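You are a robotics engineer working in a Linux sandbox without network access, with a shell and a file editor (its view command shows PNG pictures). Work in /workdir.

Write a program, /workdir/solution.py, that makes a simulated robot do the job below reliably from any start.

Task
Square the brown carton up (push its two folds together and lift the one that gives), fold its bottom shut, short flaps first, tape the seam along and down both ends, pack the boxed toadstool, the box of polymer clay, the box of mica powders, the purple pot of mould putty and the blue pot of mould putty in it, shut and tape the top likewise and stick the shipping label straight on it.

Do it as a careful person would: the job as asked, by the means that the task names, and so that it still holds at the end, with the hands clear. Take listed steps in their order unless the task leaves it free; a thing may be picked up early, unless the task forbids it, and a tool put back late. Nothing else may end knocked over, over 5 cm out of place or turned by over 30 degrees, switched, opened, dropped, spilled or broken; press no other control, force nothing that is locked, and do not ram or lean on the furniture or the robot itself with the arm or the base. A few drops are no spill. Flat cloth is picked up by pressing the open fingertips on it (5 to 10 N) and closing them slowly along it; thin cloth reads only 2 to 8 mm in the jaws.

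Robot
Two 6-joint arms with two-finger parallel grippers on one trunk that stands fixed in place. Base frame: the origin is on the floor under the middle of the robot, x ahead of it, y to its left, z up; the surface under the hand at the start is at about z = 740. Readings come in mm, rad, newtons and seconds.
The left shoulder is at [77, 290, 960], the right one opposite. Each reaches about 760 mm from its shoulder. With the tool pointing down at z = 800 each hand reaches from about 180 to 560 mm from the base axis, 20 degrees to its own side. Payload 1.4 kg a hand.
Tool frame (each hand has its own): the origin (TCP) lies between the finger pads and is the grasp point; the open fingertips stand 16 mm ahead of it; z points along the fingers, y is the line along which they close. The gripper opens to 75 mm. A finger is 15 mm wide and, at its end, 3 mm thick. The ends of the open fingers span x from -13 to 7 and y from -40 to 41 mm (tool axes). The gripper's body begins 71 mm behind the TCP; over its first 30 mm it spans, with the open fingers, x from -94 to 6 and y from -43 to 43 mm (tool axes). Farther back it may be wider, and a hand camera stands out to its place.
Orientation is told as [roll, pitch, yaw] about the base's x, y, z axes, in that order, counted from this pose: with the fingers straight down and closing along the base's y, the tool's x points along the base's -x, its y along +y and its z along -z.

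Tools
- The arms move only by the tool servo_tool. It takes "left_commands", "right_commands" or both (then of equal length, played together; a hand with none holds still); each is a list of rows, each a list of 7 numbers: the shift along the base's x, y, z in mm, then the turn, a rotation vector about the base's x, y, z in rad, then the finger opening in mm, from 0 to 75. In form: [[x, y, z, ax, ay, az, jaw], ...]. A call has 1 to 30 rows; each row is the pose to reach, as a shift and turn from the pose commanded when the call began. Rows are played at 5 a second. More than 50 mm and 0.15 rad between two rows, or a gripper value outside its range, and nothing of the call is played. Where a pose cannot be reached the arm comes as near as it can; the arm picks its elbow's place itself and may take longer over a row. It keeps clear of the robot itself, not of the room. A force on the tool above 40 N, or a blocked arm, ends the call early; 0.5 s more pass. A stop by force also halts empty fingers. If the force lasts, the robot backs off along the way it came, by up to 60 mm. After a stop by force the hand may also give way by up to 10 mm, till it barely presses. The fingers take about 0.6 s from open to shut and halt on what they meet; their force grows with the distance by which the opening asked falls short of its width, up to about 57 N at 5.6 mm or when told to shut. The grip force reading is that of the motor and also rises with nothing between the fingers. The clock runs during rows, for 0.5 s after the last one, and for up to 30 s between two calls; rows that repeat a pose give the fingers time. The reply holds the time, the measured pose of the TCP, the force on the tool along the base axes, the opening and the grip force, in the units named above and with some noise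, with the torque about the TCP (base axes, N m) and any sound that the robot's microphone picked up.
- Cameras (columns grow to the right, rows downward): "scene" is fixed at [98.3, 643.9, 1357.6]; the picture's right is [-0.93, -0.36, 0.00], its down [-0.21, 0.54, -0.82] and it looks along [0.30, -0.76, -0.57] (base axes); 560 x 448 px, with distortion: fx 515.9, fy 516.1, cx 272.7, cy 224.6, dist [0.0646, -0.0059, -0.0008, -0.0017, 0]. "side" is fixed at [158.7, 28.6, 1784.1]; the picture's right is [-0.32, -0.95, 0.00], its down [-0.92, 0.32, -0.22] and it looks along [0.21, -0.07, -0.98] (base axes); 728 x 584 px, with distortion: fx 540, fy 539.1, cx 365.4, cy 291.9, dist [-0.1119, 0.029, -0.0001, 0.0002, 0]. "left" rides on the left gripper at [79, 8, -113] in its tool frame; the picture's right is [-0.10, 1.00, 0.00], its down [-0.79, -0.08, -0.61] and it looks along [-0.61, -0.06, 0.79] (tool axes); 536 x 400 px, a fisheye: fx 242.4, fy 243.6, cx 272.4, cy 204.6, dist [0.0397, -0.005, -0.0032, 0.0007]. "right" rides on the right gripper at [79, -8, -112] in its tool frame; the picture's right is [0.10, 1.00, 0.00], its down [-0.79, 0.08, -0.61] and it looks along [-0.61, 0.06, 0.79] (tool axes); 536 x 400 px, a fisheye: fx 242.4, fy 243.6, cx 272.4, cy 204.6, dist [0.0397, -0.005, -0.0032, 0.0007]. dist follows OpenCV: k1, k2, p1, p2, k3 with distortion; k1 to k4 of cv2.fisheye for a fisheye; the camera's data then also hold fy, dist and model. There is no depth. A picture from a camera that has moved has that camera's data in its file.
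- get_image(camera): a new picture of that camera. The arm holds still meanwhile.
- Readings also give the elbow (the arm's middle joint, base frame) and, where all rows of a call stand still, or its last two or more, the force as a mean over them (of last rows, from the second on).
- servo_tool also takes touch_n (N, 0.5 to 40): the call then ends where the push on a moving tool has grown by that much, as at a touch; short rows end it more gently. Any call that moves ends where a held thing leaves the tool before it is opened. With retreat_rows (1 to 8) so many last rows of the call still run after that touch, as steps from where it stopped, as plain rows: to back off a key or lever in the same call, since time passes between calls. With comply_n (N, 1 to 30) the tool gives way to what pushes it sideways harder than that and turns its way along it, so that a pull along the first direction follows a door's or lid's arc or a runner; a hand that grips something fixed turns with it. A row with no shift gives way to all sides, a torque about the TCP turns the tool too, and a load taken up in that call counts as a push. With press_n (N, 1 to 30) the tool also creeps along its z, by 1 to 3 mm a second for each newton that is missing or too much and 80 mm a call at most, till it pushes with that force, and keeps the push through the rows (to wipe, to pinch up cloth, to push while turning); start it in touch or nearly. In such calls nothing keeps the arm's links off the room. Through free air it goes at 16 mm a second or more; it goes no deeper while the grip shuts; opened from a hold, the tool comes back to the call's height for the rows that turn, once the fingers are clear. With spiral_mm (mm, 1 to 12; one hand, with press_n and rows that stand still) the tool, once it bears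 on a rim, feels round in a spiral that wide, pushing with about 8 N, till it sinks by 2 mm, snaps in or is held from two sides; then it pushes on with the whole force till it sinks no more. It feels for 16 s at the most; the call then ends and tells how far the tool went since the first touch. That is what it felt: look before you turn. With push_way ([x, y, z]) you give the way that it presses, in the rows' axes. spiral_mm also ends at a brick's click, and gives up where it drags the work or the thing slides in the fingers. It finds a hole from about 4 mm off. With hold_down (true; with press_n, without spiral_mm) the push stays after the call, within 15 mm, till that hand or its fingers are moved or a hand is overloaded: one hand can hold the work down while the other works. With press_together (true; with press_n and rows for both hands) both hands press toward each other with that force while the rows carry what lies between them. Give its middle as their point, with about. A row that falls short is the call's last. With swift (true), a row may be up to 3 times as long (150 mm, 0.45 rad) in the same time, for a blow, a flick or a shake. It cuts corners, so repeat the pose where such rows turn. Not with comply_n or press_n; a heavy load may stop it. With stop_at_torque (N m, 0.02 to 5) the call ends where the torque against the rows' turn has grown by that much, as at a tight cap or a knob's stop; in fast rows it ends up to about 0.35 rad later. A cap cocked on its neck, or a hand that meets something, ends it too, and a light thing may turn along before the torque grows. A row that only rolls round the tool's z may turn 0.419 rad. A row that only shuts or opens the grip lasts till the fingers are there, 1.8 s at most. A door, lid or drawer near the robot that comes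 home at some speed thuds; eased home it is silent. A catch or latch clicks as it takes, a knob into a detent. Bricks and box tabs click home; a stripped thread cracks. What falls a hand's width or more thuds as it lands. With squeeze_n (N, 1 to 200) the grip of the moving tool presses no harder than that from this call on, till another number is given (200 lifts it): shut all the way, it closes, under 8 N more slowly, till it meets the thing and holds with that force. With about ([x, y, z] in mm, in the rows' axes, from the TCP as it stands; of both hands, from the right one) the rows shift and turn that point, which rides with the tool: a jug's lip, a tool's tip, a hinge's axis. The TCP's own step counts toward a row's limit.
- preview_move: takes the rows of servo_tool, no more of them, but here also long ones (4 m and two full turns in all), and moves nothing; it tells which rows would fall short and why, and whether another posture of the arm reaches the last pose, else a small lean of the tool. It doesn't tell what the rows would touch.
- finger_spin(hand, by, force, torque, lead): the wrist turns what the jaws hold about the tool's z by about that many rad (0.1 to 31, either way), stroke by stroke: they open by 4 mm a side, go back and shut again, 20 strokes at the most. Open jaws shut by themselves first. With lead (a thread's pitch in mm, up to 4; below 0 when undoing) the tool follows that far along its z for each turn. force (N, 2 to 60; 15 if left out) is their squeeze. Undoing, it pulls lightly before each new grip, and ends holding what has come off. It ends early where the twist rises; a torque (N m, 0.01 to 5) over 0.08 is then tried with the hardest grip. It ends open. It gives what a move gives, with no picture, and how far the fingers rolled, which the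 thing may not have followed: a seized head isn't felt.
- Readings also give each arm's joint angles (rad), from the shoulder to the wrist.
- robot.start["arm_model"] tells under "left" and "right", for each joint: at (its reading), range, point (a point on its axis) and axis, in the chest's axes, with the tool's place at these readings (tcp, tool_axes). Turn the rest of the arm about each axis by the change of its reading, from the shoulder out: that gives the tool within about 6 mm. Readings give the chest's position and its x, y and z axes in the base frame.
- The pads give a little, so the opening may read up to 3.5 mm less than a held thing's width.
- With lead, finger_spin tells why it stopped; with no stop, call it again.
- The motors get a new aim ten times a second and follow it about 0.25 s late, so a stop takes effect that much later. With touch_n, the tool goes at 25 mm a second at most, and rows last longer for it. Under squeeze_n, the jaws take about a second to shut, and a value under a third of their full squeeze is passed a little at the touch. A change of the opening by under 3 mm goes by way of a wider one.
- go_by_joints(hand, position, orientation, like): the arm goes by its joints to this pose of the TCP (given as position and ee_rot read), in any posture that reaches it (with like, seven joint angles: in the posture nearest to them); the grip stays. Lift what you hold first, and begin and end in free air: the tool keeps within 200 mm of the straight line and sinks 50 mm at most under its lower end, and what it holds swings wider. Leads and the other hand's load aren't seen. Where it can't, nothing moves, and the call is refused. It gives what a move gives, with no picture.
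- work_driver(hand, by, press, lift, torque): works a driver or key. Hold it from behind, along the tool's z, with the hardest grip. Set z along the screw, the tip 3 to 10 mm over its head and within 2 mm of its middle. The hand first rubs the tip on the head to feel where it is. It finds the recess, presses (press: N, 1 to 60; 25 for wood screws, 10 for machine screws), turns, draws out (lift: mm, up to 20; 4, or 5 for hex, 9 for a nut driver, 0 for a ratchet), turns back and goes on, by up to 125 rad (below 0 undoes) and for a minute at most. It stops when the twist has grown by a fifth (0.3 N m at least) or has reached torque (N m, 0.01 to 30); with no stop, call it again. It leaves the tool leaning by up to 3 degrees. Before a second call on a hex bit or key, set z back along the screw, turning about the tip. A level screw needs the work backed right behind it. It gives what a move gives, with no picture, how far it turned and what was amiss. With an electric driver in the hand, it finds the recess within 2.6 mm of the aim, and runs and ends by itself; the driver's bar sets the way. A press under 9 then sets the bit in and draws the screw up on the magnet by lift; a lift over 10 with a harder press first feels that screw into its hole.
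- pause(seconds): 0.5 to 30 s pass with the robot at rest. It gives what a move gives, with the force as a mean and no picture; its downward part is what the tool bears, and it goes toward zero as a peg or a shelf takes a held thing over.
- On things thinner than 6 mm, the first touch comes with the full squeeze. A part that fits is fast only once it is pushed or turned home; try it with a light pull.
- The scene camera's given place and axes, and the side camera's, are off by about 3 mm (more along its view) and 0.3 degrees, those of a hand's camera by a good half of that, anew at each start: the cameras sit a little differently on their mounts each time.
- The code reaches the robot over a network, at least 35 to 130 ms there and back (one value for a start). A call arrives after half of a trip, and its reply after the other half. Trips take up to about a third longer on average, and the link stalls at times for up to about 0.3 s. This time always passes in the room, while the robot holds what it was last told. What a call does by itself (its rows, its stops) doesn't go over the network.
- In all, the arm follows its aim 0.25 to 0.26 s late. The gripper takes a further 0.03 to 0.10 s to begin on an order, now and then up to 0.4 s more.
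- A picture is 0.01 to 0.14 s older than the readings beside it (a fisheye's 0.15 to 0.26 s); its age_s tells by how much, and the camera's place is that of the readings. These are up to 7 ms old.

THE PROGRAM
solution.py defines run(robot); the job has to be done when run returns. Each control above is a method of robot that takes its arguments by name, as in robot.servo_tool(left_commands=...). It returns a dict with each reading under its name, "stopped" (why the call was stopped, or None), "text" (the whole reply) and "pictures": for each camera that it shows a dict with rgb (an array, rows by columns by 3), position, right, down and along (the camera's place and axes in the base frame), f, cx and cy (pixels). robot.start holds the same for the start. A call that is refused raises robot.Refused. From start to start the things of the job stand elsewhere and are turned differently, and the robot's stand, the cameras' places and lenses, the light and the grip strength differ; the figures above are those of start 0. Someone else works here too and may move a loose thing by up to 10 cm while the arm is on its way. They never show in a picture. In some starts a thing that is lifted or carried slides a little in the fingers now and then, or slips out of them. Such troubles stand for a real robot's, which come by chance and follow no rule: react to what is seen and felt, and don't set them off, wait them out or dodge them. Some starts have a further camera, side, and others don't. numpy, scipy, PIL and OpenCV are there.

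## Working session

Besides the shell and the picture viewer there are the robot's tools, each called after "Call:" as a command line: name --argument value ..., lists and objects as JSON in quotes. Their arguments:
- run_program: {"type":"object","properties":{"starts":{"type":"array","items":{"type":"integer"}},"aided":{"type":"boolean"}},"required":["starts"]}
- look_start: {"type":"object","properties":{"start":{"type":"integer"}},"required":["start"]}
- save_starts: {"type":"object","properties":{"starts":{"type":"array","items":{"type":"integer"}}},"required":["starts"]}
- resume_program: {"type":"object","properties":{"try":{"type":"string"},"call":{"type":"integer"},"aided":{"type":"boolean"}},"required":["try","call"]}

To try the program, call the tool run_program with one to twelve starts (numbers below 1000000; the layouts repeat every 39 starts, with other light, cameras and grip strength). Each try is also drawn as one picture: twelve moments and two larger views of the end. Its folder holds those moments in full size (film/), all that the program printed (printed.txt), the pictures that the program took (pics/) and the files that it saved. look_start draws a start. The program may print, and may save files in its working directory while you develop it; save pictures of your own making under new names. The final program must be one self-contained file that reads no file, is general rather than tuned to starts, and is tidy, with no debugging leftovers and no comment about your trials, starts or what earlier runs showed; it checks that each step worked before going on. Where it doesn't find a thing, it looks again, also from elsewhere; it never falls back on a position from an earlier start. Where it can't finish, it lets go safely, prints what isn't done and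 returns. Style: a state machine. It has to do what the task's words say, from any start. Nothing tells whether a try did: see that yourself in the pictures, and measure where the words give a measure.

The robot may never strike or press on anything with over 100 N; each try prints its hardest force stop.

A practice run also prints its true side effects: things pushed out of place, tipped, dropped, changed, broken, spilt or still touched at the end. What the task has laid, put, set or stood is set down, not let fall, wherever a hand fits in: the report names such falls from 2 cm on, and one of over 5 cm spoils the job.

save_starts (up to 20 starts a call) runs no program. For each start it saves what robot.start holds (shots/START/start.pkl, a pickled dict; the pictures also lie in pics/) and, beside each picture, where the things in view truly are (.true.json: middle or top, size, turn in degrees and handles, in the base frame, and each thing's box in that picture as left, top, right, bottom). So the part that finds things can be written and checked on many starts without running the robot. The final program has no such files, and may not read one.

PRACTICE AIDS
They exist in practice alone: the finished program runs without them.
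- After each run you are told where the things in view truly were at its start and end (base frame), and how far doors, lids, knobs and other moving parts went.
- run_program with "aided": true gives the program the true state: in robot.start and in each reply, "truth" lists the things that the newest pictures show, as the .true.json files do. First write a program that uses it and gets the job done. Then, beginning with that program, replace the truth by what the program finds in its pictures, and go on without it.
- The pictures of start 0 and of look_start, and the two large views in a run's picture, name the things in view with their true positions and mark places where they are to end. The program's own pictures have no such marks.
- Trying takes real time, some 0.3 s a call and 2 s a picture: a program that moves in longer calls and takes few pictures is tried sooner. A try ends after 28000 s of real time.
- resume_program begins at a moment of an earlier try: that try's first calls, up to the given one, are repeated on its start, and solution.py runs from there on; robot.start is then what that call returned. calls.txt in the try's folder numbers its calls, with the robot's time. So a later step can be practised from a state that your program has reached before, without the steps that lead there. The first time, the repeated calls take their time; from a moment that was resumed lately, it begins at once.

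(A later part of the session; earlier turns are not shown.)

View /tmp/m.png

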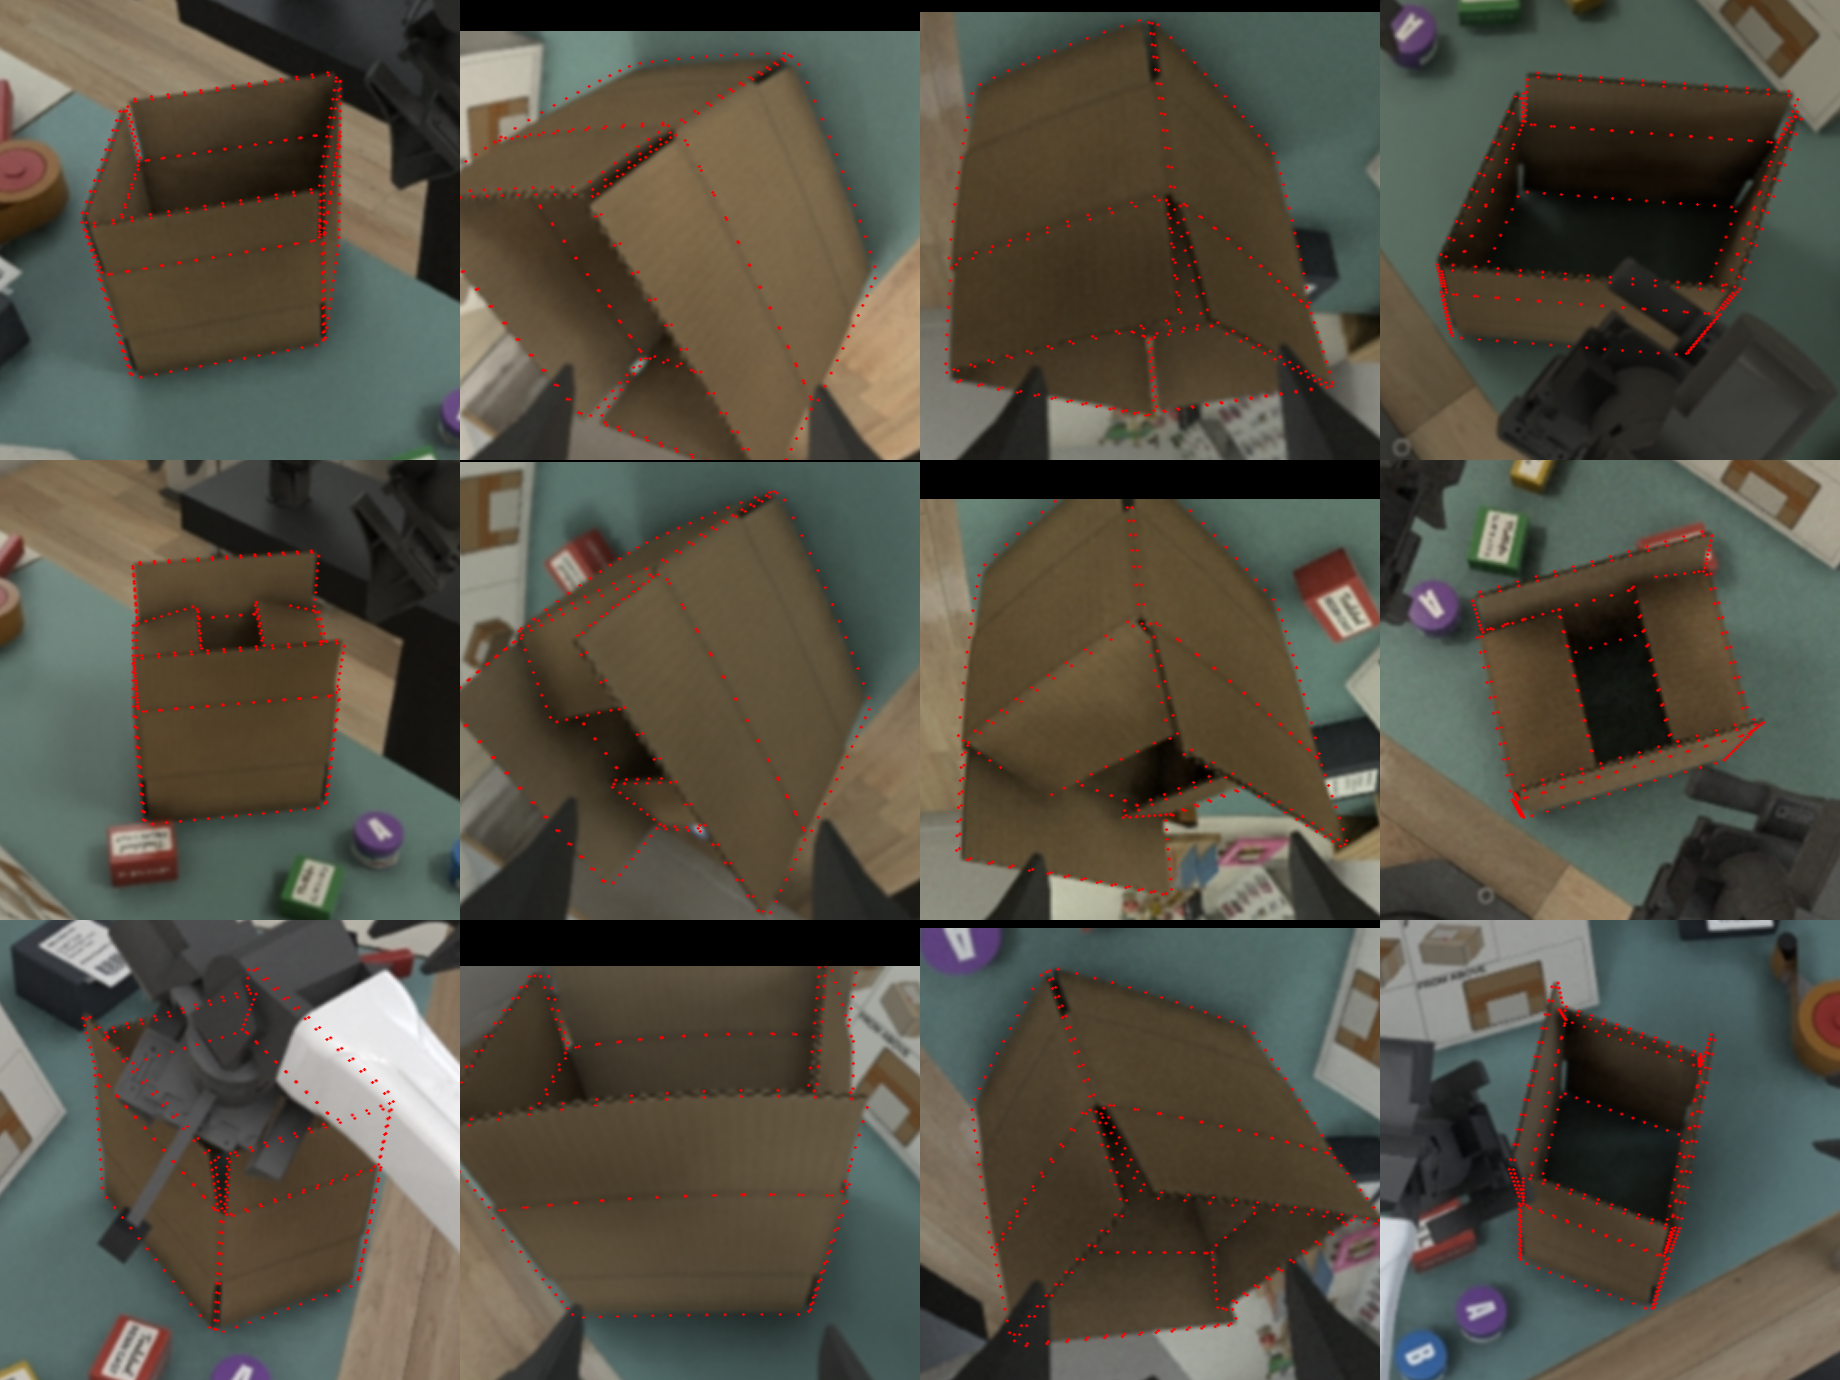

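```bash
cd /workdir && wc -l src/* dev/*.py && cat mk.sh && cat src/10_geometry.py
```

```text
   233 src/10_geometry.py
   279 src/20_arm.py
   211 src/30_things.py
   255 src/40_eyes.py
   598 src/50_job.py
    12 dev/a10.py
    20 dev/a11.py
    22 dev/a2.py
    14 dev/a3.py
    70 dev/a4.py
    91 dev/a5.py
    20 dev/a6.py
    14 dev/a7.py
    25 dev/a8.py
    15 dev/a9.py
     9 dev/b1.py
    20 dev/b2.py
    14 dev/b3.py
    13 dev/b4.py
    12 dev/c.py
    19 dev/cal2.py
    53 dev/cam.py
    30 dev/collect.py
    73 dev/dbg.py
   127 dev/debug.py
    28 dev/dry.py
    31 dev/e1.py
    14 dev/e10.py
    15 dev/e11.py
    18 dev/e12.py
    14 dev/e13.py
    22 dev/e14.py
    21 dev/e15.py
    24 dev/e16.py
    23 dev/e17.py
    18 dev/e18.py
    29 dev/e19.py
    31 dev/e2.py
    19 dev/e20.py
    30 dev/e21.py
    30 dev/e22.py
    16 dev/e23.py
    21 dev/e24.py
    21 dev/e25.py
    25 dev/e3.py
    30 dev/e4.py
    32 dev/e5.py
    28 dev/e6.py
    15 dev/e7.py
    23 dev/e8.py
    20 dev/e9.py
    95 dev/kin.py
     5 dev/ld.py
    12 dev/m.py
    58 dev/off.py
   385 dev/old_job.py
   153 dev/rig.py
     9 dev/sub.py
    30 dev/syn.py
    25 dev/true_eyes.py
    36 dev/x.py
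    25 dev/x_label2.py
  3680 total
#!/bin/bash
# mk.sh [checkpoint.pkl]; env X=extra file, FIRST, LAST, N, CAMS, HYB=1, D=checkpoint for the dry run only
cd /workdir; cat src/*.py dev/debug.py $X > solution.py
echo "FIRST='$FIRST'; LAST='$LAST'; HYBRID=bool('$HYB')" >> solution.py
if [ -n "$CAMS" ]; then echo "CAMS='$CAMS'.split()" >> solution.py; fi
if [ -n "$1" ]; then echo "STATE='$(base64 -w0 $1)'" >> solution.py; fi
if [ -n "$1$D" ]; then python3 dev/dry.py ${D:-$1} 2>&1 | tail -${N:-3}; else python3 -c "import solution" && echo built; fi
import math
from collections import Counter, namedtuple
from copy import copy
from dataclasses import dataclass, field, replace
from functools import cached_property

import cv2
import numpy as np
from scipy.spatial.transform import Rotation, Slerp

X, Y, Z = LEVEL = np.eye(3)
DOWN = np.diag([-1.0, 1.0, -1.0])
NO_PUSH = np.zeros(3)


class Trouble(Exception):
    """A step did not work out."""


# ---------------------------------------------------------------- geometry

def vec(*values):
    return np.array(values, float)


def norm(v):
    return np.linalg.norm(v, axis=-1)


def unit(v):
    v = np.asarray(v, float)
    return v / norm(v)[..., None]


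def sin(degrees):
    return np.sin(np.radians(degrees))


def cos(degrees):
    return np.cos(np.radians(degrees))


def bearing(v):
    return math.degrees(math.atan2(v[1], v[0]))


def rot(v):
    """Rotation matrix of a rotation vector."""
    return cv2.Rodrigues(np.asarray(v, float))[0]


def rotvec(R):
    return Rotation.from_matrix(R).as_rotvec()


def turn(axis, degrees):
    return rot(unit(axis) * math.radians(degrees))


def about(axis, angle):
    """Rotations by angles in rad about the axis numbered 0, 1 or 2."""
    i, j = (axis + 1) % 3, (axis + 2) % 3
    R = np.zeros(np.shape(angle) + (3, 3))
    R[..., axis, axis] = 1
    R[..., i, i] = R[..., j, j] = np.cos(angle)
    R[..., j, i] = np.sin(angle)
    R[..., i, j] = -R[..., j, i]
    return R


def tool_axes(z, y=None, x=None):
    """Tool orientation with the fingers along z, and y (or x) as near as can be to the one given."""
    z = unit(z)
    y = np.cross(z, x) if y is None else y
    y = unit(y - z * np.dot(y, z))
    return np.column_stack([np.cross(y, z), y, z])


def closing_along(line, step=6):
    """All tool orientations whose fingers close along a line."""
    first = tool_axes(np.cross(line, vec(0.3, 0.5, 0.8)), y=line)
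    return np.array([turn(line, a) @ first @ turn(Z, b) for a in range(0, 360, step) for b in (0, 180)])


NUDGES = np.array([turn(turn(Z, a) @ X, b) for b in range(0, 60, 3) for a in range(0, 360, 20)])
ANY_WAY = Rotation.random(8000, random_state=1).as_matrix()


class Chain:
    """Kinematics of one arm: a turning base, three pitch joints, a wrist yaw and a roll. Takes arrays of poses."""
    JOINTS = [0, 1, 3, 4, 5, 6]
    SHOULDER, UPPER, FORE, LINK = 20.0, 264.0, vec(245, 0, 60), 74.0
    WRIST = vec(-44, 0, -166.3)
    AHEAD = np.array([[0.0, 0, 1], [0, 1, 0], [-1, 0, 0]])

    def __init__(self, start, side):
        model = start["arm_model"][side]
        self.sign = 1 if side == "left" else -1
        self.base = vec(*model["point"][0][:2], model["point"][1][2]) + start["chest position"]
        low, high = np.array(model["range"])[self.JOINTS].T
        self.low = low + vec(0.1, -0.6 - low[1], 0.36, 0.07, 0.1, 0.12)
        self.high = high - vec(0.1, 0.1, 0.1, 0.07, 0.1, 0.12)
        self.tilt = LEVEL

    def moved(self, error):
        """The same arm on a base that is shifted (three values) and tilted (two)."""
        chain = copy(self)
        chain.base, chain.tilt = self.base + error[:3], rot((*error[3:], 0))
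        return chain

    def forward(self, q):
        """The TCP, the tool's axes, and a point and the axis of each joint."""
        s = self.sign
        q = np.moveaxis(q, -1, 0)
        plane = self.tilt @ about(2, -s * q[0])
        link = plane @ about(1, q[1] + q[2] + q[3] - math.pi / 2)
        hand = link @ about(2, s * (q[4] - math.pi / 2))
        R = hand @ about(0, -s * q[5]) @ self.AHEAD
        shoulder = self.base + self.SHOULDER * plane[..., 0]
        elbow = shoulder + self.UPPER * (plane @ about(1, q[1]))[..., 2]
        pitch = elbow + plane @ about(1, q[1] + q[2] - math.pi / 2) @ self.FORE
        wrist = pitch + self.LINK * link[..., 0]
        points = np.broadcast_arrays(self.base, shoulder, elbow, pitch, wrist, wrist)
        axes = np.broadcast_arrays(-s * Z, *[plane[..., 1]] * 3, s * link[..., 2], -s * hand[..., 0])
        return wrist - R @ self.WRIST, R, np.stack(points, -2), np.stack(axes, -2)

    def inverse(self, p, R):
        """Joint angles for a pose of the TCP, whatever their limits; the elbow's goes below zero out of reach."""
        s = self.sign
        x, y, z = np.moveaxis((p + R @ self.WRIST - self.base) @ self.tilt, -1, 0)
        heading = np.arctan2(y, x)
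        M = about(2, -heading) @ self.tilt.T @ R @ self.AHEAD.T
        pitch = np.arctan2(-M[..., 2, 0], M[..., 0, 0])
        out = np.hypot(x, y) - self.SHOULDER - self.LINK * np.cos(pitch)
        up = z + self.LINK * np.sin(pitch)
        fore, crank = norm(self.FORE), math.atan2(self.FORE[2], self.FORE[0])
        c = (out * out + up * up - self.UPPER ** 2 - fore ** 2) / (2 * self.UPPER * fore)
        bend = np.arccos(np.clip(c, -1, 1)) - 2 * np.maximum(c - 1, 0)
        lift = np.arctan2(out, up) - np.arctan2(fore * np.sin(bend), self.UPPER + fore * np.cos(bend))
        return np.stack([-s * heading, lift, bend + crank, pitch - lift - bend - crank + math.pi / 2,
                         math.pi / 2 + s * np.arcsin(np.clip(M[..., 1, 0], -1, 1)),
                         -s * np.arctan2(-M[..., 1, 2], M[..., 1, 1])], -1)

    def slack(self, q):
        """The least distance (rad) of any joint from its limits."""
        return np.minimum(q - self.low, self.high - q).min(-1)


class Block:
    """An oriented box of some colour."""
    SIGNS = np.array([(i, j, k) for i in (-1, 1) for j in (-1, 1) for k in (-1, 1)])

    def __init__(self, colour, centre, size, axes=LEVEL):
        self.colour, self.centre, self.half, self.axes = colour, np.array(centre, float), np.array(size, float) / 2, axes

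    def beyond(self, local):
        return np.abs(local) - self.half

    def distance(self, points):
        """How far points lie outside it; below zero inside."""
        d = self.beyond((points - self.centre) @ self.axes)
        inside = np.minimum(np.maximum(np.maximum(d[..., 0], d[..., 1]), d[..., 2]), 0)
        np.maximum(d, 0, out=d)
        return np.sqrt(np.einsum("...i,...i", d, d)) + inside

    def corners(self):
        return self.centre + (self.SIGNS * self.half) @ self.axes.T

    def spans(self, origin, rays):
        """For each ray and each of the three limits the middle and half the length of the stretch within it."""
        return -origin / rays, self.half / np.abs(rays)

    def entry(self, origin, rays):
        """How far rays from one origin go till they meet it."""
        middle, half = self.spans((origin - self.centre) @ self.axes, rays @ self.axes + 1e-9)
        first, last = (middle - half).max(-1), (middle + half).min(-1)
        return np.where((first < last) & (first > 0), first, np.inf)

    def outline(self):
        points, tangents = [], []
        for axis, half in zip(np.eye(3), self.half):
            count = int(math.sqrt(half) * 1.3) * (half > 5)
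            for corner in self.SIGNS[self.SIGNS @ axis < 0] * self.half:
                points.append(corner + np.outer((2 * np.arange(count) + 1) / max(count, 1) * half, axis))
                tangents.append(np.tile(axis, (count, 1)))
        return np.concatenate(points), np.concatenate(tangents)

    def edges(self):
        """Points on its edges, and the edges' directions there."""
        points, tangents = self.outline()
        return self.centre + points @ self.axes.T, tangents @ self.axes.T


class Drum(Block):
    """A cylinder about its third axis."""

    def beyond(self, local):
        out = norm(local[..., :2]) - self.half[0]
        return np.stack([out, np.minimum(out, 0), np.abs(local[..., 2]) - self.half[2]], -1)

    def spans(self, origin, rays):
        middle, half = super().spans(origin, rays)
        square = (rays[:, :2] ** 2).sum(-1, keepdims=True)
        middle[:, :2] = -(rays[:, :2] @ origin[:2, None]) / square
        half[:, :2] = np.sqrt(np.maximum(middle[:, :1] ** 2 - (origin[:2] @ origin[:2] - self.half[0] ** 2) / square, 0))
        return middle, half

    def outline(self):
        axes = about(2, np.radians(np.arange(0, 720, 12)))
        return axes[:, :, 0] * self.half[0] + np.outer(np.repeat((-1, 1), 30), self.half[2] * Z), axes[:, :, 1]


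def all_of(sets):
    """Joins tuples of arrays part by part."""
    return [np.concatenate(part) for part in zip(*sets)]


def gaps(centres, radii, blocks):
    """For each ball the gap to the nearest block."""
    flat = centres.reshape(-1, 3)
    least = np.full(len(flat), 500.0)
    for block in blocks:
        np.minimum(least, block.distance(flat), out=least)
    return least.reshape(centres.shape[:-1]) - radii


def gaps_between(centres, radii, others, other_radii):
    """For each ball the gap to the nearest of some other balls."""
    square = ((centres ** 2).sum(-1)[..., None] + (others ** 2).sum(-1)[..., None, :]
              - 2 * centres @ np.swapaxes(others, -1, -2))
    return (np.sqrt(np.maximum(square, 0)) - other_radii).min(-1) - radii
```

```bash
cd /workdir && cat src/20_arm.py
```

```text
# ---------------------------------------------------------------- the arms

TIP, PAD = vec(-3, 0, 16), vec(-3, 0, 4)
# The hand as balls (x, y, z, radius) in the tool frame; a finger's y counts from its inner face.
FINGER = np.array([(-8, 2, 14, 2), (2, 2, 14, 2), (0, 3, 0, 4), (-1, 5, -15, 5), (-4, 8, -32, 8), (-8, 12, -54, 12),
                   (-20, 3, 1, 4), (-33, 4, -13, 5), (-46, 6, -28, 7), (-62, 10, -44, 10), (-83, 12, -57, 12),
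                   (-18, 6, -20, 7), (-25, 10, -40, 10), (-45, 12, -55, 12)], float)
PALM = np.array([(x, y, -76, 12) for x in (-83, -58, -32, -6) for y in (-30, 30)]
                + [(-83, 0, -76, 12), (-6, 0, -76, 12), (-88, 0, -97, 12), (-45, 0, -105, 29), (-45, 0, -140, 29),
                   (-44, 0, -170, 29), (84, 8, -119, 16)] + [(x, 3 + x / 14, -121, 7) for x in range(-6, 66, 11)], float)


class Load:
    """What a hand carries: its mass in kg, where that acts, and its shape as balls, all in the tool frame."""

    def __init__(self, mass=0.0, middle=TIP, balls=()):
        self.mass, self.middle, self.balls = mass, middle, np.reshape(balls, (-1, 4))


class Arm:
    """One soft arm: its calibration, its shape, and the pose that it was last sent to."""
    FRICTION = vec(4, 10, 9, 7, 8, 7) / 1000
    STIFFNESS = vec(80, 80, 80, 10, 10, 10)
    FLEX = vec(0, 0.9, 0.9, 4.6, 4, 4) / 1000
    PLAY = vec(2.5, 0.6, 0.3, 0.3, 1.3, 1) / 1000

    def __init__(self, start, side):
        self.side = side
        self.chain = self.nominal = Chain(start, side)
        self.sign, self.base = self.chain.sign, self.chain.base
        self.offset, self.way = np.zeros(6), np.zeros(6)
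        self.load, self.point, self.push = Load(), TIP, NO_PUSH
        self.read(start)
        self.jaw = self.width
        self.rest_where_it_is()

    def read(self, reply):
        s = self.side
        self.q = np.array(reply[s + "_joint angles"])[Chain.JOINTS]
        self.read_pose = (np.array(reply[s + "_position"]),
                          Rotation.from_euler("xyz", reply[s + "_ee_rot"]).as_matrix() @ DOWN)
        self.force = np.array(reply[s + "_contact_force"])
        self.width = reply[s + "_grip_width"]

    def rest_where_it_is(self):
        self.sent, self.push = self.read_pose, NO_PUSH
        self.aim = self.true_angles()
        self.p, self.R = self.pose()

    def calibrate(self, error):
        """Takes over the offsets of the six joints and the errors of the base."""
        self.aim = self.aim + error[:6] - self.offset
        self.offset, self.chain = error[:6], self.nominal.moved(error[6:])
        self.p, self.R = self.pose(self.aim)

    def torques(self, q, push):
        """Joint torques (N m) from the arm's own weight, and from its load and from what it pushes on."""
        p, R, o, axes = self.chain.forward(q)
        middles = np.array([(o[1] + o[2]) / 2, (o[2] + o[3]) / 2, (o[3] + o[4]) / 2, o[5], p + R @ vec(-44, 0, -100),
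                            p + R @ self.load.middle, p + R @ self.point])
        forces = np.vstack([np.outer([1.3, 1.0, 0.45, 0.4, 0.6, self.load.mass], -9.8 * Z), -push])
        each = (np.cross(middles[:, None] - o, forces[:, None]) * axes).sum(-1) / 1000
        return np.tril(each[:5], 1).sum(0), each[5:].sum(0)

    def true_angles(self):
        return self.q + self.offset + self.FLEX * sum(self.torques(self.q, self.push)) - self.PLAY * self.way

    def pose(self, q=None):
        """Where the steered point truly is, and the tool's axes."""
        p, R = self.chain.forward(self.true_angles() if q is None else q)[:2]
        return p + R @ self.point, R

    def steer(self, point):
        """Make this point of the tool frame the one that waypoints refer to."""
        self.p, self.point = self.p + self.R @ (point - self.point), point

    def angles(self, p, R):
        return self.chain.inverse(p - R @ self.point, R)

    def slack(self, q):
        return self.chain.slack(q - self.offset)

    def eased(self, p, R):
        """The tool's axes, tilted no more than it takes to reach a place."""
        return NUDGES[np.minimum(self.slack(self.angles(p, NUDGES @ R)), 0).argmax()] @ R

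    def strain(self, q, push):
        """How far a push bends the arm; from 1 on, the robot takes it for blocked at the end of a call."""
        p, R = self.chain.forward(np.array([q, q - self.torques(q, push)[1] / self.STIFFNESS]))[:2]
        return max(norm(p[0] - p[1]) / 100, norm(rotvec(R[0] @ R[1].T)) / 0.3)

    def lacking(self):
        """The push that would bring the steered point from where it is to where it was sent."""
        _, _, joints, axes = self.chain.forward(self.aim)
        levers = np.cross(axes, self.p - joints)
        return np.linalg.solve(levers.T / self.STIFFNESS @ levers / 1000 + LEVEL, self.p - self.pose()[0])

    def command(self, q, push):
        """The pose to send so that the arm truly comes to these angles and pushes there with that force."""
        self.way = np.clip(self.way + (q - self.aim) / 0.004, -1, 1)
        self.aim = q
        own, outer = self.torques(q, push)
        q = q - self.offset - self.FLEX * (own + outer) + (self.FRICTION + self.PLAY) * self.way - outer / self.STIFFNESS
        return self.nominal.forward(np.clip(q, self.chain.low - 0.02, self.chain.high + 0.02))[:2]

    def hand_balls(self, jaw):
        finger = FINGER + vec(0, jaw / 2, 0, 0)
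        return np.vstack([finger, finger * vec(1, -1, 1, 1), PALM * vec(1, self.sign, 1, 1), self.load.balls])

    def balls(self, q=None, jaw=None):
        """Centres and radii of balls that fill the hand, its load and the arm."""
        p, R, o, axes = self.chain.forward(self.aim if q is None else q)
        hand = self.hand_balls(self.width if jaw is None else jaw)
        shoulder, elbow, pitch, wrist = np.moveaxis(o[..., 1:5, :], -2, 0)
        side = self.sign * axes[..., 4, :]
        crank = elbow + 0.24 * np.cross(pitch - elbow, axes[..., 2, :])
        limb = ([(wrist + 62 * side, 39), ((wrist + pitch) / 2 + 35 * side, 38), (pitch, 42), (elbow, 48)]
                + [(crank + t * (pitch - crank), 36) for t in (0, 0.2, 0.4, 0.6, 0.8)]
                + [(shoulder + t * (elbow - shoulder), 38) for t in (0.55, 0.78)])
        centres = np.concatenate([p[..., None, :] + hand[:, :3] @ np.swapaxes(R, -1, -2),
                                  np.stack([c for c, _ in limb], -2)], -2)
        return centres, np.r_[hand[:, 3], [r for _, r in limb]]

    def room_wanted(self):
        """The gap that each ball should keep: little at the fingertips, whose place is best known."""
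        hand = self.hand_balls(0)
        return np.r_[np.clip(0.15 * norm(hand[:, :3] - self.point), 3, 16), np.full(11, 22)]

    def rate(self, points, axes, jaw, blocks, touched=(), others=None):
        """Rates strokes, given as points (T, 3) or (N, T, 3) and tool axes (N, T, 3, 3): 1 is roomy, 0 just possible.

        The balls at the steered point may meet the touched blocks. others are balls (T, M, 3) with their radii."""
        q = self.angles(points, axes)
        score = self.slack(q).min(-1) / 0.25
        able = np.flatnonzero(score > 0)
        score[score <= 0] -= 100
        if len(able):
            centres, radii = self.balls(q[able], jaw)
            wanted = self.room_wanted()
            gap = gaps(centres, radii, blocks)
            far = wanted > 3
            gap[..., far] = np.minimum(gap[..., far], gaps(centres[..., far, :], radii[far], touched))
            if others is not None:
                gap = np.minimum(gap, gaps_between(centres, radii, *others) - 12)
            score[able] = np.minimum(score[able], (gap / wanted).min((-1, -2)))
        return np.minimum(score, 0.9 + 0.1 * score)

    def route(self, goal, jaw, blocks, others):
        """Joint angles to pass on the way to a goal so that the arm keeps clear."""
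        start, steps = self.aim, np.linspace(0, 1, 9)[:, None]
        weights = vec(450, 450, 400, 260, 200, 120)

        def gap(q):
            centres, radii = self.balls(q, jaw)
            return np.minimum(gaps(centres, radii, blocks), gaps_between(centres, radii, *others) - 12)

        at_ends = gap(np.array([start, goal]))

        def cost(vias):
            nodes = np.concatenate([np.tile(start, (len(vias), 1, 1)), vias, np.tile(goal, (len(vias), 1, 1))], 1)
            legs = np.diff(nodes, axis=1)
            q = (nodes[:, :-1, None] + steps * legs[:, :, None]).reshape(len(vias), -1, 6)
            wanted = np.minimum(at_ends[0] + 0.1 * norm((q - start) * weights)[..., None] - 2,
                                at_ends[1] + 0.1 * norm((q - goal) * weights)[..., None] - 2)
            lack = np.maximum(np.minimum(wanted, 28) - gap(q), 0).max(-1)
            return norm(legs * weights).sum(-1) + 60 * lack.max(-1) + 10 * lack.sum(-1), lack.max(-1)

        best = np.array([(2 * start + goal) / 3, (start + 2 * goal) / 3])
        (least,), (lack,) = cost(best[None])
        random = np.random.default_rng(0)
        ends = [self.pose(q) for q in (start, goal)]
        for attempt, spread in enumerate((110, 80, 50, 30, 20, 150, 60, 30, 15)):
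            if lack < 1 or (attempt == 5 and lack < 12):
                break
            vias = best + random.normal(size=(50, 2, 6)) * spread / weights * (random.random((50, 2, 1)) < 0.8)
            if attempt == 0:
                raised = [[self.angles(p + up * Z - back * R[:, 2], R) for p, R in ends]
                          for up in (0, 50, 100, 160, 230) for back in (0, 60, 130)]
                vias = np.concatenate([vias, raised])
            vias = np.clip(vias, self.chain.low + self.offset, self.chain.high + self.offset)
            costs, lacks = cost(vias)
            k = costs.argmin()
            if costs[k] < least:
                best, least, lack = vias[k], costs[k], lacks[k]
        if lack > 24:
            raise Trouble(f"the {self.side} arm finds no free way")
        return [*best, goal]


class Rig:
    """Both arms, moved together."""

    def __init__(self, robot):
        self.robot = robot
        self.left, self.right = self.arms = [Arm(robot.start, s) for s in ("left", "right")]

    def other(self, arm):
        return self.right if arm is self.left else self.left

    def take(self, reply):
        for arm in self.arms:
            arm.read(reply)
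        return reply

    def wait(self, seconds):
        self.take(self.robot.pause(seconds=seconds))

    def move(self, paths, speed=100, spin=0.5):
        """Straight moves. paths maps arms to waypoints (place, axes, jaw, push); what is None or left out stays."""
        rows = {arm: [] for arm in paths}
        last = {arm: (arm.p, arm.R, arm.jaw, arm.push) for arm in paths}
        for i in range(max(map(len, paths.values()))):
            goals, count = {}, 1
            for arm, path in paths.items():
                given = tuple(path[min(i, len(path) - 1)]) + (None,) * 4
                goal = goals[arm] = [old if new is None else new for old, new in zip(last[arm], given)]
                goal[1] = arm.eased(*goal[:2])
                if i >= len(path) - 1:
                    goal[3] = goal[3] / max(1, arm.strain(arm.angles(*goal[:2]), goal[3]) / 0.85)
                count = max(count, math.ceil(5 * max(norm(goal[0] - last[arm][0]) / speed,
                                                     norm(rotvec(goal[1] @ last[arm][1].T)) / spin,
                                                     norm(goal[3] - last[arm][3]) / 6)))
            for arm, (p, R, jaw, push) in goals.items():
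                p0, R0, jaw0, push0 = last[arm]
                for t in np.arange(1, count + 1) / count:
                    q = arm.angles(p0 + t * (p - p0), rot(t * rotvec(R @ R0.T)) @ R0)
                    if arm.slack(q) < -0.08:
                        raise Trouble(f"the {arm.side} hand cannot reach {p.round()}")
                    rows[arm].append((q, jaw0 + t * (jaw - jaw0), push0 + t * (push - push0)))
            last = goals
        self.play(rows)

    def go(self, arm, p, R, jaw, blocks, speed=220):
        """Takes a hand to a pose through free air."""
        goal = arm.angles(p, arm.eased(p, R))
        if arm.slack(goal) < -0.08:
            raise Trouble(f"the {arm.side} hand cannot reach {p.round()}")
        rows, q0 = [], arm.aim
        for q in arm.route(goal, max(jaw, arm.width), blocks, self.other(arm).balls()):
            count = math.ceil(5 * max(norm(arm.pose(q)[0] - arm.pose(q0)[0]) / speed, norm(q - q0) * 250 / speed, 0.1))
            rows += [(q0 + t * (q - q0), jaw if rows else arm.jaw, NO_PUSH) for t in np.arange(1, count + 1) / count]
            q0 = q
        self.play({arm: rows})

    def play(self, rows):
        """Plays rows (joint angles, jaw, push), cut into calls that the robot accepts."""
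        arms = list(rows)
        queue = list(zip(*[[arm.command(q, push) + (arm.strain(q, push), jaw) for q, jaw, push in rows[arm]]
                           for arm in arms]))
        for arm in arms:
            q, arm.jaw, arm.push = rows[arm][-1]
            arm.p, arm.R = arm.pose(q)
        fine, before = [], [arm.sent for arm in arms]
        while queue:
            steps = [(row[0] - p, rotvec(row[1] @ R.T)) for row, (p, R) in zip(queue[0], before)]
            if any(norm(shift) > 48 or norm(twist) > 0.14 for shift, twist in steps):
                queue.insert(0, [(p + shift / 2, rot(twist / 2) @ R, *row[2:])
                                 for (shift, twist), (p, R), row in zip(steps, before, queue[0])])
            else:
                fine.append(queue.pop(0))
                before = [row[:2] for row in fine[-1]]
        while fine:
            count = next((i for i, pair in enumerate(fine) if i == 30
                          or any(norm(rotvec(row[1] @ arm.sent[1].T)) > 1.2 for row, arm in zip(pair, arms))), len(fine))
            if count < len(fine):
                count = next((i for i in range(count, 0, -1) if all(row[2] < 0.8 for row in fine[i - 1])), count)
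            batch, fine = fine[:count], fine[count:]
            reply = self.take(self.robot.servo_tool(**{
                arm.side + "_commands": [np.r_[p - arm.sent[0], rotvec(R @ arm.sent[1].T), np.clip(jaw, 0, 75)].tolist()
                                         for p, R, _, jaw in column] for arm, column in zip(arms, zip(*batch))}))
            for arm, row in zip(arms, batch[-1]):
                arm.sent = row[:2]
            note(self, reply, batch[-1])  # DEBUG
            if reply["stopped"]:
                for arm in arms:
                    arm.rest_where_it_is()
                raise Trouble(reply["stopped"])
```

```bash
cd /workdir && cat src/30_things.py
```

```text
# ---------------------------------------------------------------- the things of the job

TABLE = 740.0
SIDES = LEFT, RIGHT, FAR, NEAR = "left", "right", "far", "near"
LYING, BOTTOM_UP, ON_ITS_BACK, UPRIGHT = 0, 90, 180, 270
DARK, TEAL, BROWN, ORANGE, YELLOW, RED, GREEN, BLUE, PURPLE, WHITE, UNSEEN = range(11)
TRUNK = [Block(DARK, (0, 0, 790), (334, 940, 200)), Block(DARK, (0, 0, 1200), (70, 70, 700)),
         Drum(DARK, (60, 300, 890), (140, 140, 200)), Drum(DARK, (60, -300, 890), (140, 140, 200))]
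UNEXPLORED = [Block(DARK, (600, 0, TABLE), (1000, 2000, 200))]


@dataclass(eq=False)
class Thing:
    """Something of known shape. PARTS lists its solids: kind, colour, middle, size and orientation in its own frame."""
    x: float = 0.0
    y: float = 0.0
    heading: float = 0.0
    level: float = TABLE
    pitch: float = 0.0
    roll: float = 0.0
    posture: np.ndarray = field(default_factory=LEVEL.copy)
    PARTS = ()
    name = ""

    @cached_property
    def axes(self):
        return turn(Z, self.heading) @ turn(Y, self.pitch) @ turn(X, self.roll) @ self.posture

    @property
    def origin(self):
        return vec(self.x, self.y, self.level)

    middle = origin

    def at(self, point):
        return self.origin + point @ self.axes.T

    def solids(self, parts):
        axes = self.axes
        return [kind(colour, self.at(middle), size, axes @ own) for kind, colour, middle, size, own in parts]

    def looks(self):
        """The solids by which it is recognised."""
        return self.solids(self.PARTS)

    def blocks(self):
        """The solids that the arms keep clear of."""
        return self.looks()


class Table(Thing):
    """The table top, from its front left corner on."""
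    PARTS = [(Block, TEAL, (330, -440, -0.5), (660, 880, 1), LEVEL)]

    def blocks(self):
        return self.solids([(Block, TEAL, (500, -900, -100), (1000, 1800, 200), LEVEL)])

    def margin(self, points):
        """How far points lie within its edges."""
        ahead, left, _ = np.moveaxis((points - self.origin) @ self.axes, -1, 0)
        return np.minimum(ahead, 440 - abs(left + 440))


class Leaflet(Thing):
    """The instructions on their stand."""
    PARTS = [(Block, WHITE, (-29, 0, 132.5), (2, 420, 297), turn(Y, 27))]


class Printer(Thing):
    """The label printer, from the middle of the label on it; the label's free end points against the heading."""
    PARTS = [(Block, DARK, (30.6, 0, 36), (108, 118, 72), LEVEL), (Block, WHITE, (0, 0, 75), (115.5, 76.8, 0.5), LEVEL)]
    name = "label printer"

    def blocks(self):
        return self.solids([(Block, DARK, (26, 0, 37), (118, 120, 74), LEVEL)])


@dataclass(eq=False)
class Carton(Thing):
    """The opened carton, with the angle between its walls and how far the four flaps at its upper end are folded in.
    Its axes point toward its left end, toward its bottom, and across."""
    corner: float = 90.0
    left: float = 0.0
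    right: float = 0.0
    far: float = 0.0
    near: float = 0.0
    name = "carton"

    @property
    def middle(self):
        below = 127 if self.roll < ON_ITS_BACK else 52.5
        return vec(self.x, self.y, TABLE + (75 * sin(self.corner) + 3.5) * abs(cos(self.roll)) + below * abs(sin(self.roll)))

    @property
    def up(self):
        """The direction toward the end that is worked on."""
        return self.axes[:, 1] * (1 if self.roll < ON_ITS_BACK else -1)

    @property
    def across(self):
        """The direction of the short walls."""
        return self.axes @ vec(-cos(self.corner), 0, sin(self.corner)) * (1 if self.roll < ON_ITS_BACK else -1)

    def frame(self):
        """The middle of the upper end, the direction toward the left end, and that toward the far side."""
        t = self.axes[:, 0]
        return self.middle + 50.5 * Z, t, np.cross(t, Z)

    def side(self, k):
        """A wall's middle, its outward normal and its width."""
        t, bottom, _ = self.axes.T
        offset, along, width = (107 * t, self.across, 154) if k in (LEFT, RIGHT) else (77 * self.across, t, 214)
        offset = offset if k in (LEFT, FAR) else -offset
        out = np.cross(along, bottom)
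        return self.middle + offset, out * np.sign(out @ offset), width

    def on_flap(self, k, angle, radius, gap=0.0):
        """A point on the middle line of an upper flap at that angle, and the flap's outward normal."""
        (middle, out, _), up = self.side(k), self.up
        normal = out * cos(angle) + up * sin(angle)
        hinge = middle + (47 if k in (LEFT, RIGHT) else 50.5) * up
        return hinge + radius * (up * cos(angle) - out * sin(angle)) + gap * normal, normal

    def walls(self):
        up, ends = self.up, (-127 if self.roll < ON_ITS_BACK else -50.5, 50.5)
        return [Block(BROWN, middle + np.mean(ends) * up, (4, np.ptp(ends), width),
                      np.column_stack([out, up, np.cross(out, up)])) for middle, out, width in map(self.side, SIDES)]

    def body(self):
        return self.walls() + [Block(BROWN, self.middle, (170, 101, 120), self.axes)]

    def flap(self, k, angle=None):
        middle, normal = self.on_flap(k, getattr(self, k) if angle is None else angle, 38)
        _, out, width = self.side(k)
        along = np.cross(self.up, out)
        return Block(BROWN, middle, (4, width - 6, 76), np.column_stack([normal, along, np.cross(normal, along)]))

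    def looks(self):
        return self.walls() + [self.flap(k) for k in SIDES]

    def blocks(self):
        return self.looks() + self.body()[4:]

    def with_flap(self, k, angle):
        return replace(self, **{k: angle})

    def sheared(self, corner, held):
        """What it becomes when the angle between its walls changes while one wall stays."""
        x, y, _ = self.middle + self.side(held)[0] - replace(self, corner=corner).side(held)[0]
        return replace(self, x=x, y=y, corner=corner)

    def on_the_way(self, goal, count):
        return [replace(self, **{name: getattr(self, name) * (1 - s) + getattr(goal, name) * s
                                 for name in ("x", "y", "heading", "roll")}) for s in np.linspace(0, 1, count)]


class Flat(Thing):
    """The carton as it lies flat."""
    PARTS = [(Block, BROWN, (along, 0, height), size, turn(Y, slope))
             for along, height, slope, width, length in ((75, 2.4, 0, 210, 252.4), (-75, 11.2, 0, 210, 252.4),
                                                         (105, 8.6, 2, 150, 245.2), (-105, 5.1, 2, 150, 245.2))
             for size in ((width, 101, 3.5), (width - 8, length, 3.5))]
    name = "flat carton"

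    def blocks(self):
        return self.solids([(Block, BROWN, (0, 0, 6), (362, 253, 12), LEVEL)])

    def opened(self, corner):
        """What it becomes when its right fold is raised."""
        x, y, _ = self.at((75 - 75 * cos(corner)) * X)
        return Carton(x, y, self.heading, corner=corner)


class Gun(Thing):
    """The tape gun on its side. Its frame has the origin under the roll's middle, x along the handle toward the nose."""
    PARTS = [(Drum, ORANGE, (0, 0, 28.7), (108, 108, 48.5), LEVEL), (Drum, RED, (0, 0, 28.7), (75.7, 75.7, 51), LEVEL),
             (Block, RED, (-124, -27, 28), (128, 20.5, 29), LEVEL)]
    name = "tape gun"
    GRIP, ROLLER, WEIGHT = vec(-89, -27, 15), vec(105, -60, 28), vec(-19, -12, 29)
    BALLS = np.array([(105, -60, 29, 27), (65, -40, 29, 27), (0, 0, 29, 58), (-130, -27, 29, 20), (-178, -27, 29, 20)], float)

    def blocks(self):
        return self.solids(self.PARTS[::2] + [(Block, DARK, (75, -44, 29), (92, 26, 58), turn(Z, -28))])


@dataclass(eq=False)
class Item(Thing):
    """A thing to be packed."""
    name: str = ""
    colour: int = RED
    size: tuple = ()

    @property
    def round(self):
        return self.colour in (BLUE, PURPLE)

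    @property
    def top(self):
        return vec(self.x, self.y, self.level + self.size[2])

    def looks(self):
        return [(Drum if self.round else Block)(self.colour, self.top - self.size[2] / 2 * Z, self.size, self.axes)]


GOODS = [Item(name="box of polymer clay", colour=GREEN, size=(62, 54, 34)),
         Item(name="boxed toadstool", colour=RED, size=(72, 52, 42)),
         Item(name="box of mica powders", colour=YELLOW, size=(76, 36, 32)),
         Item(name="purple pot of mould putty", colour=PURPLE, size=(54, 54, 42)),
         Item(name="blue pot of mould putty", colour=BLUE, size=(54, 54, 42))]
```

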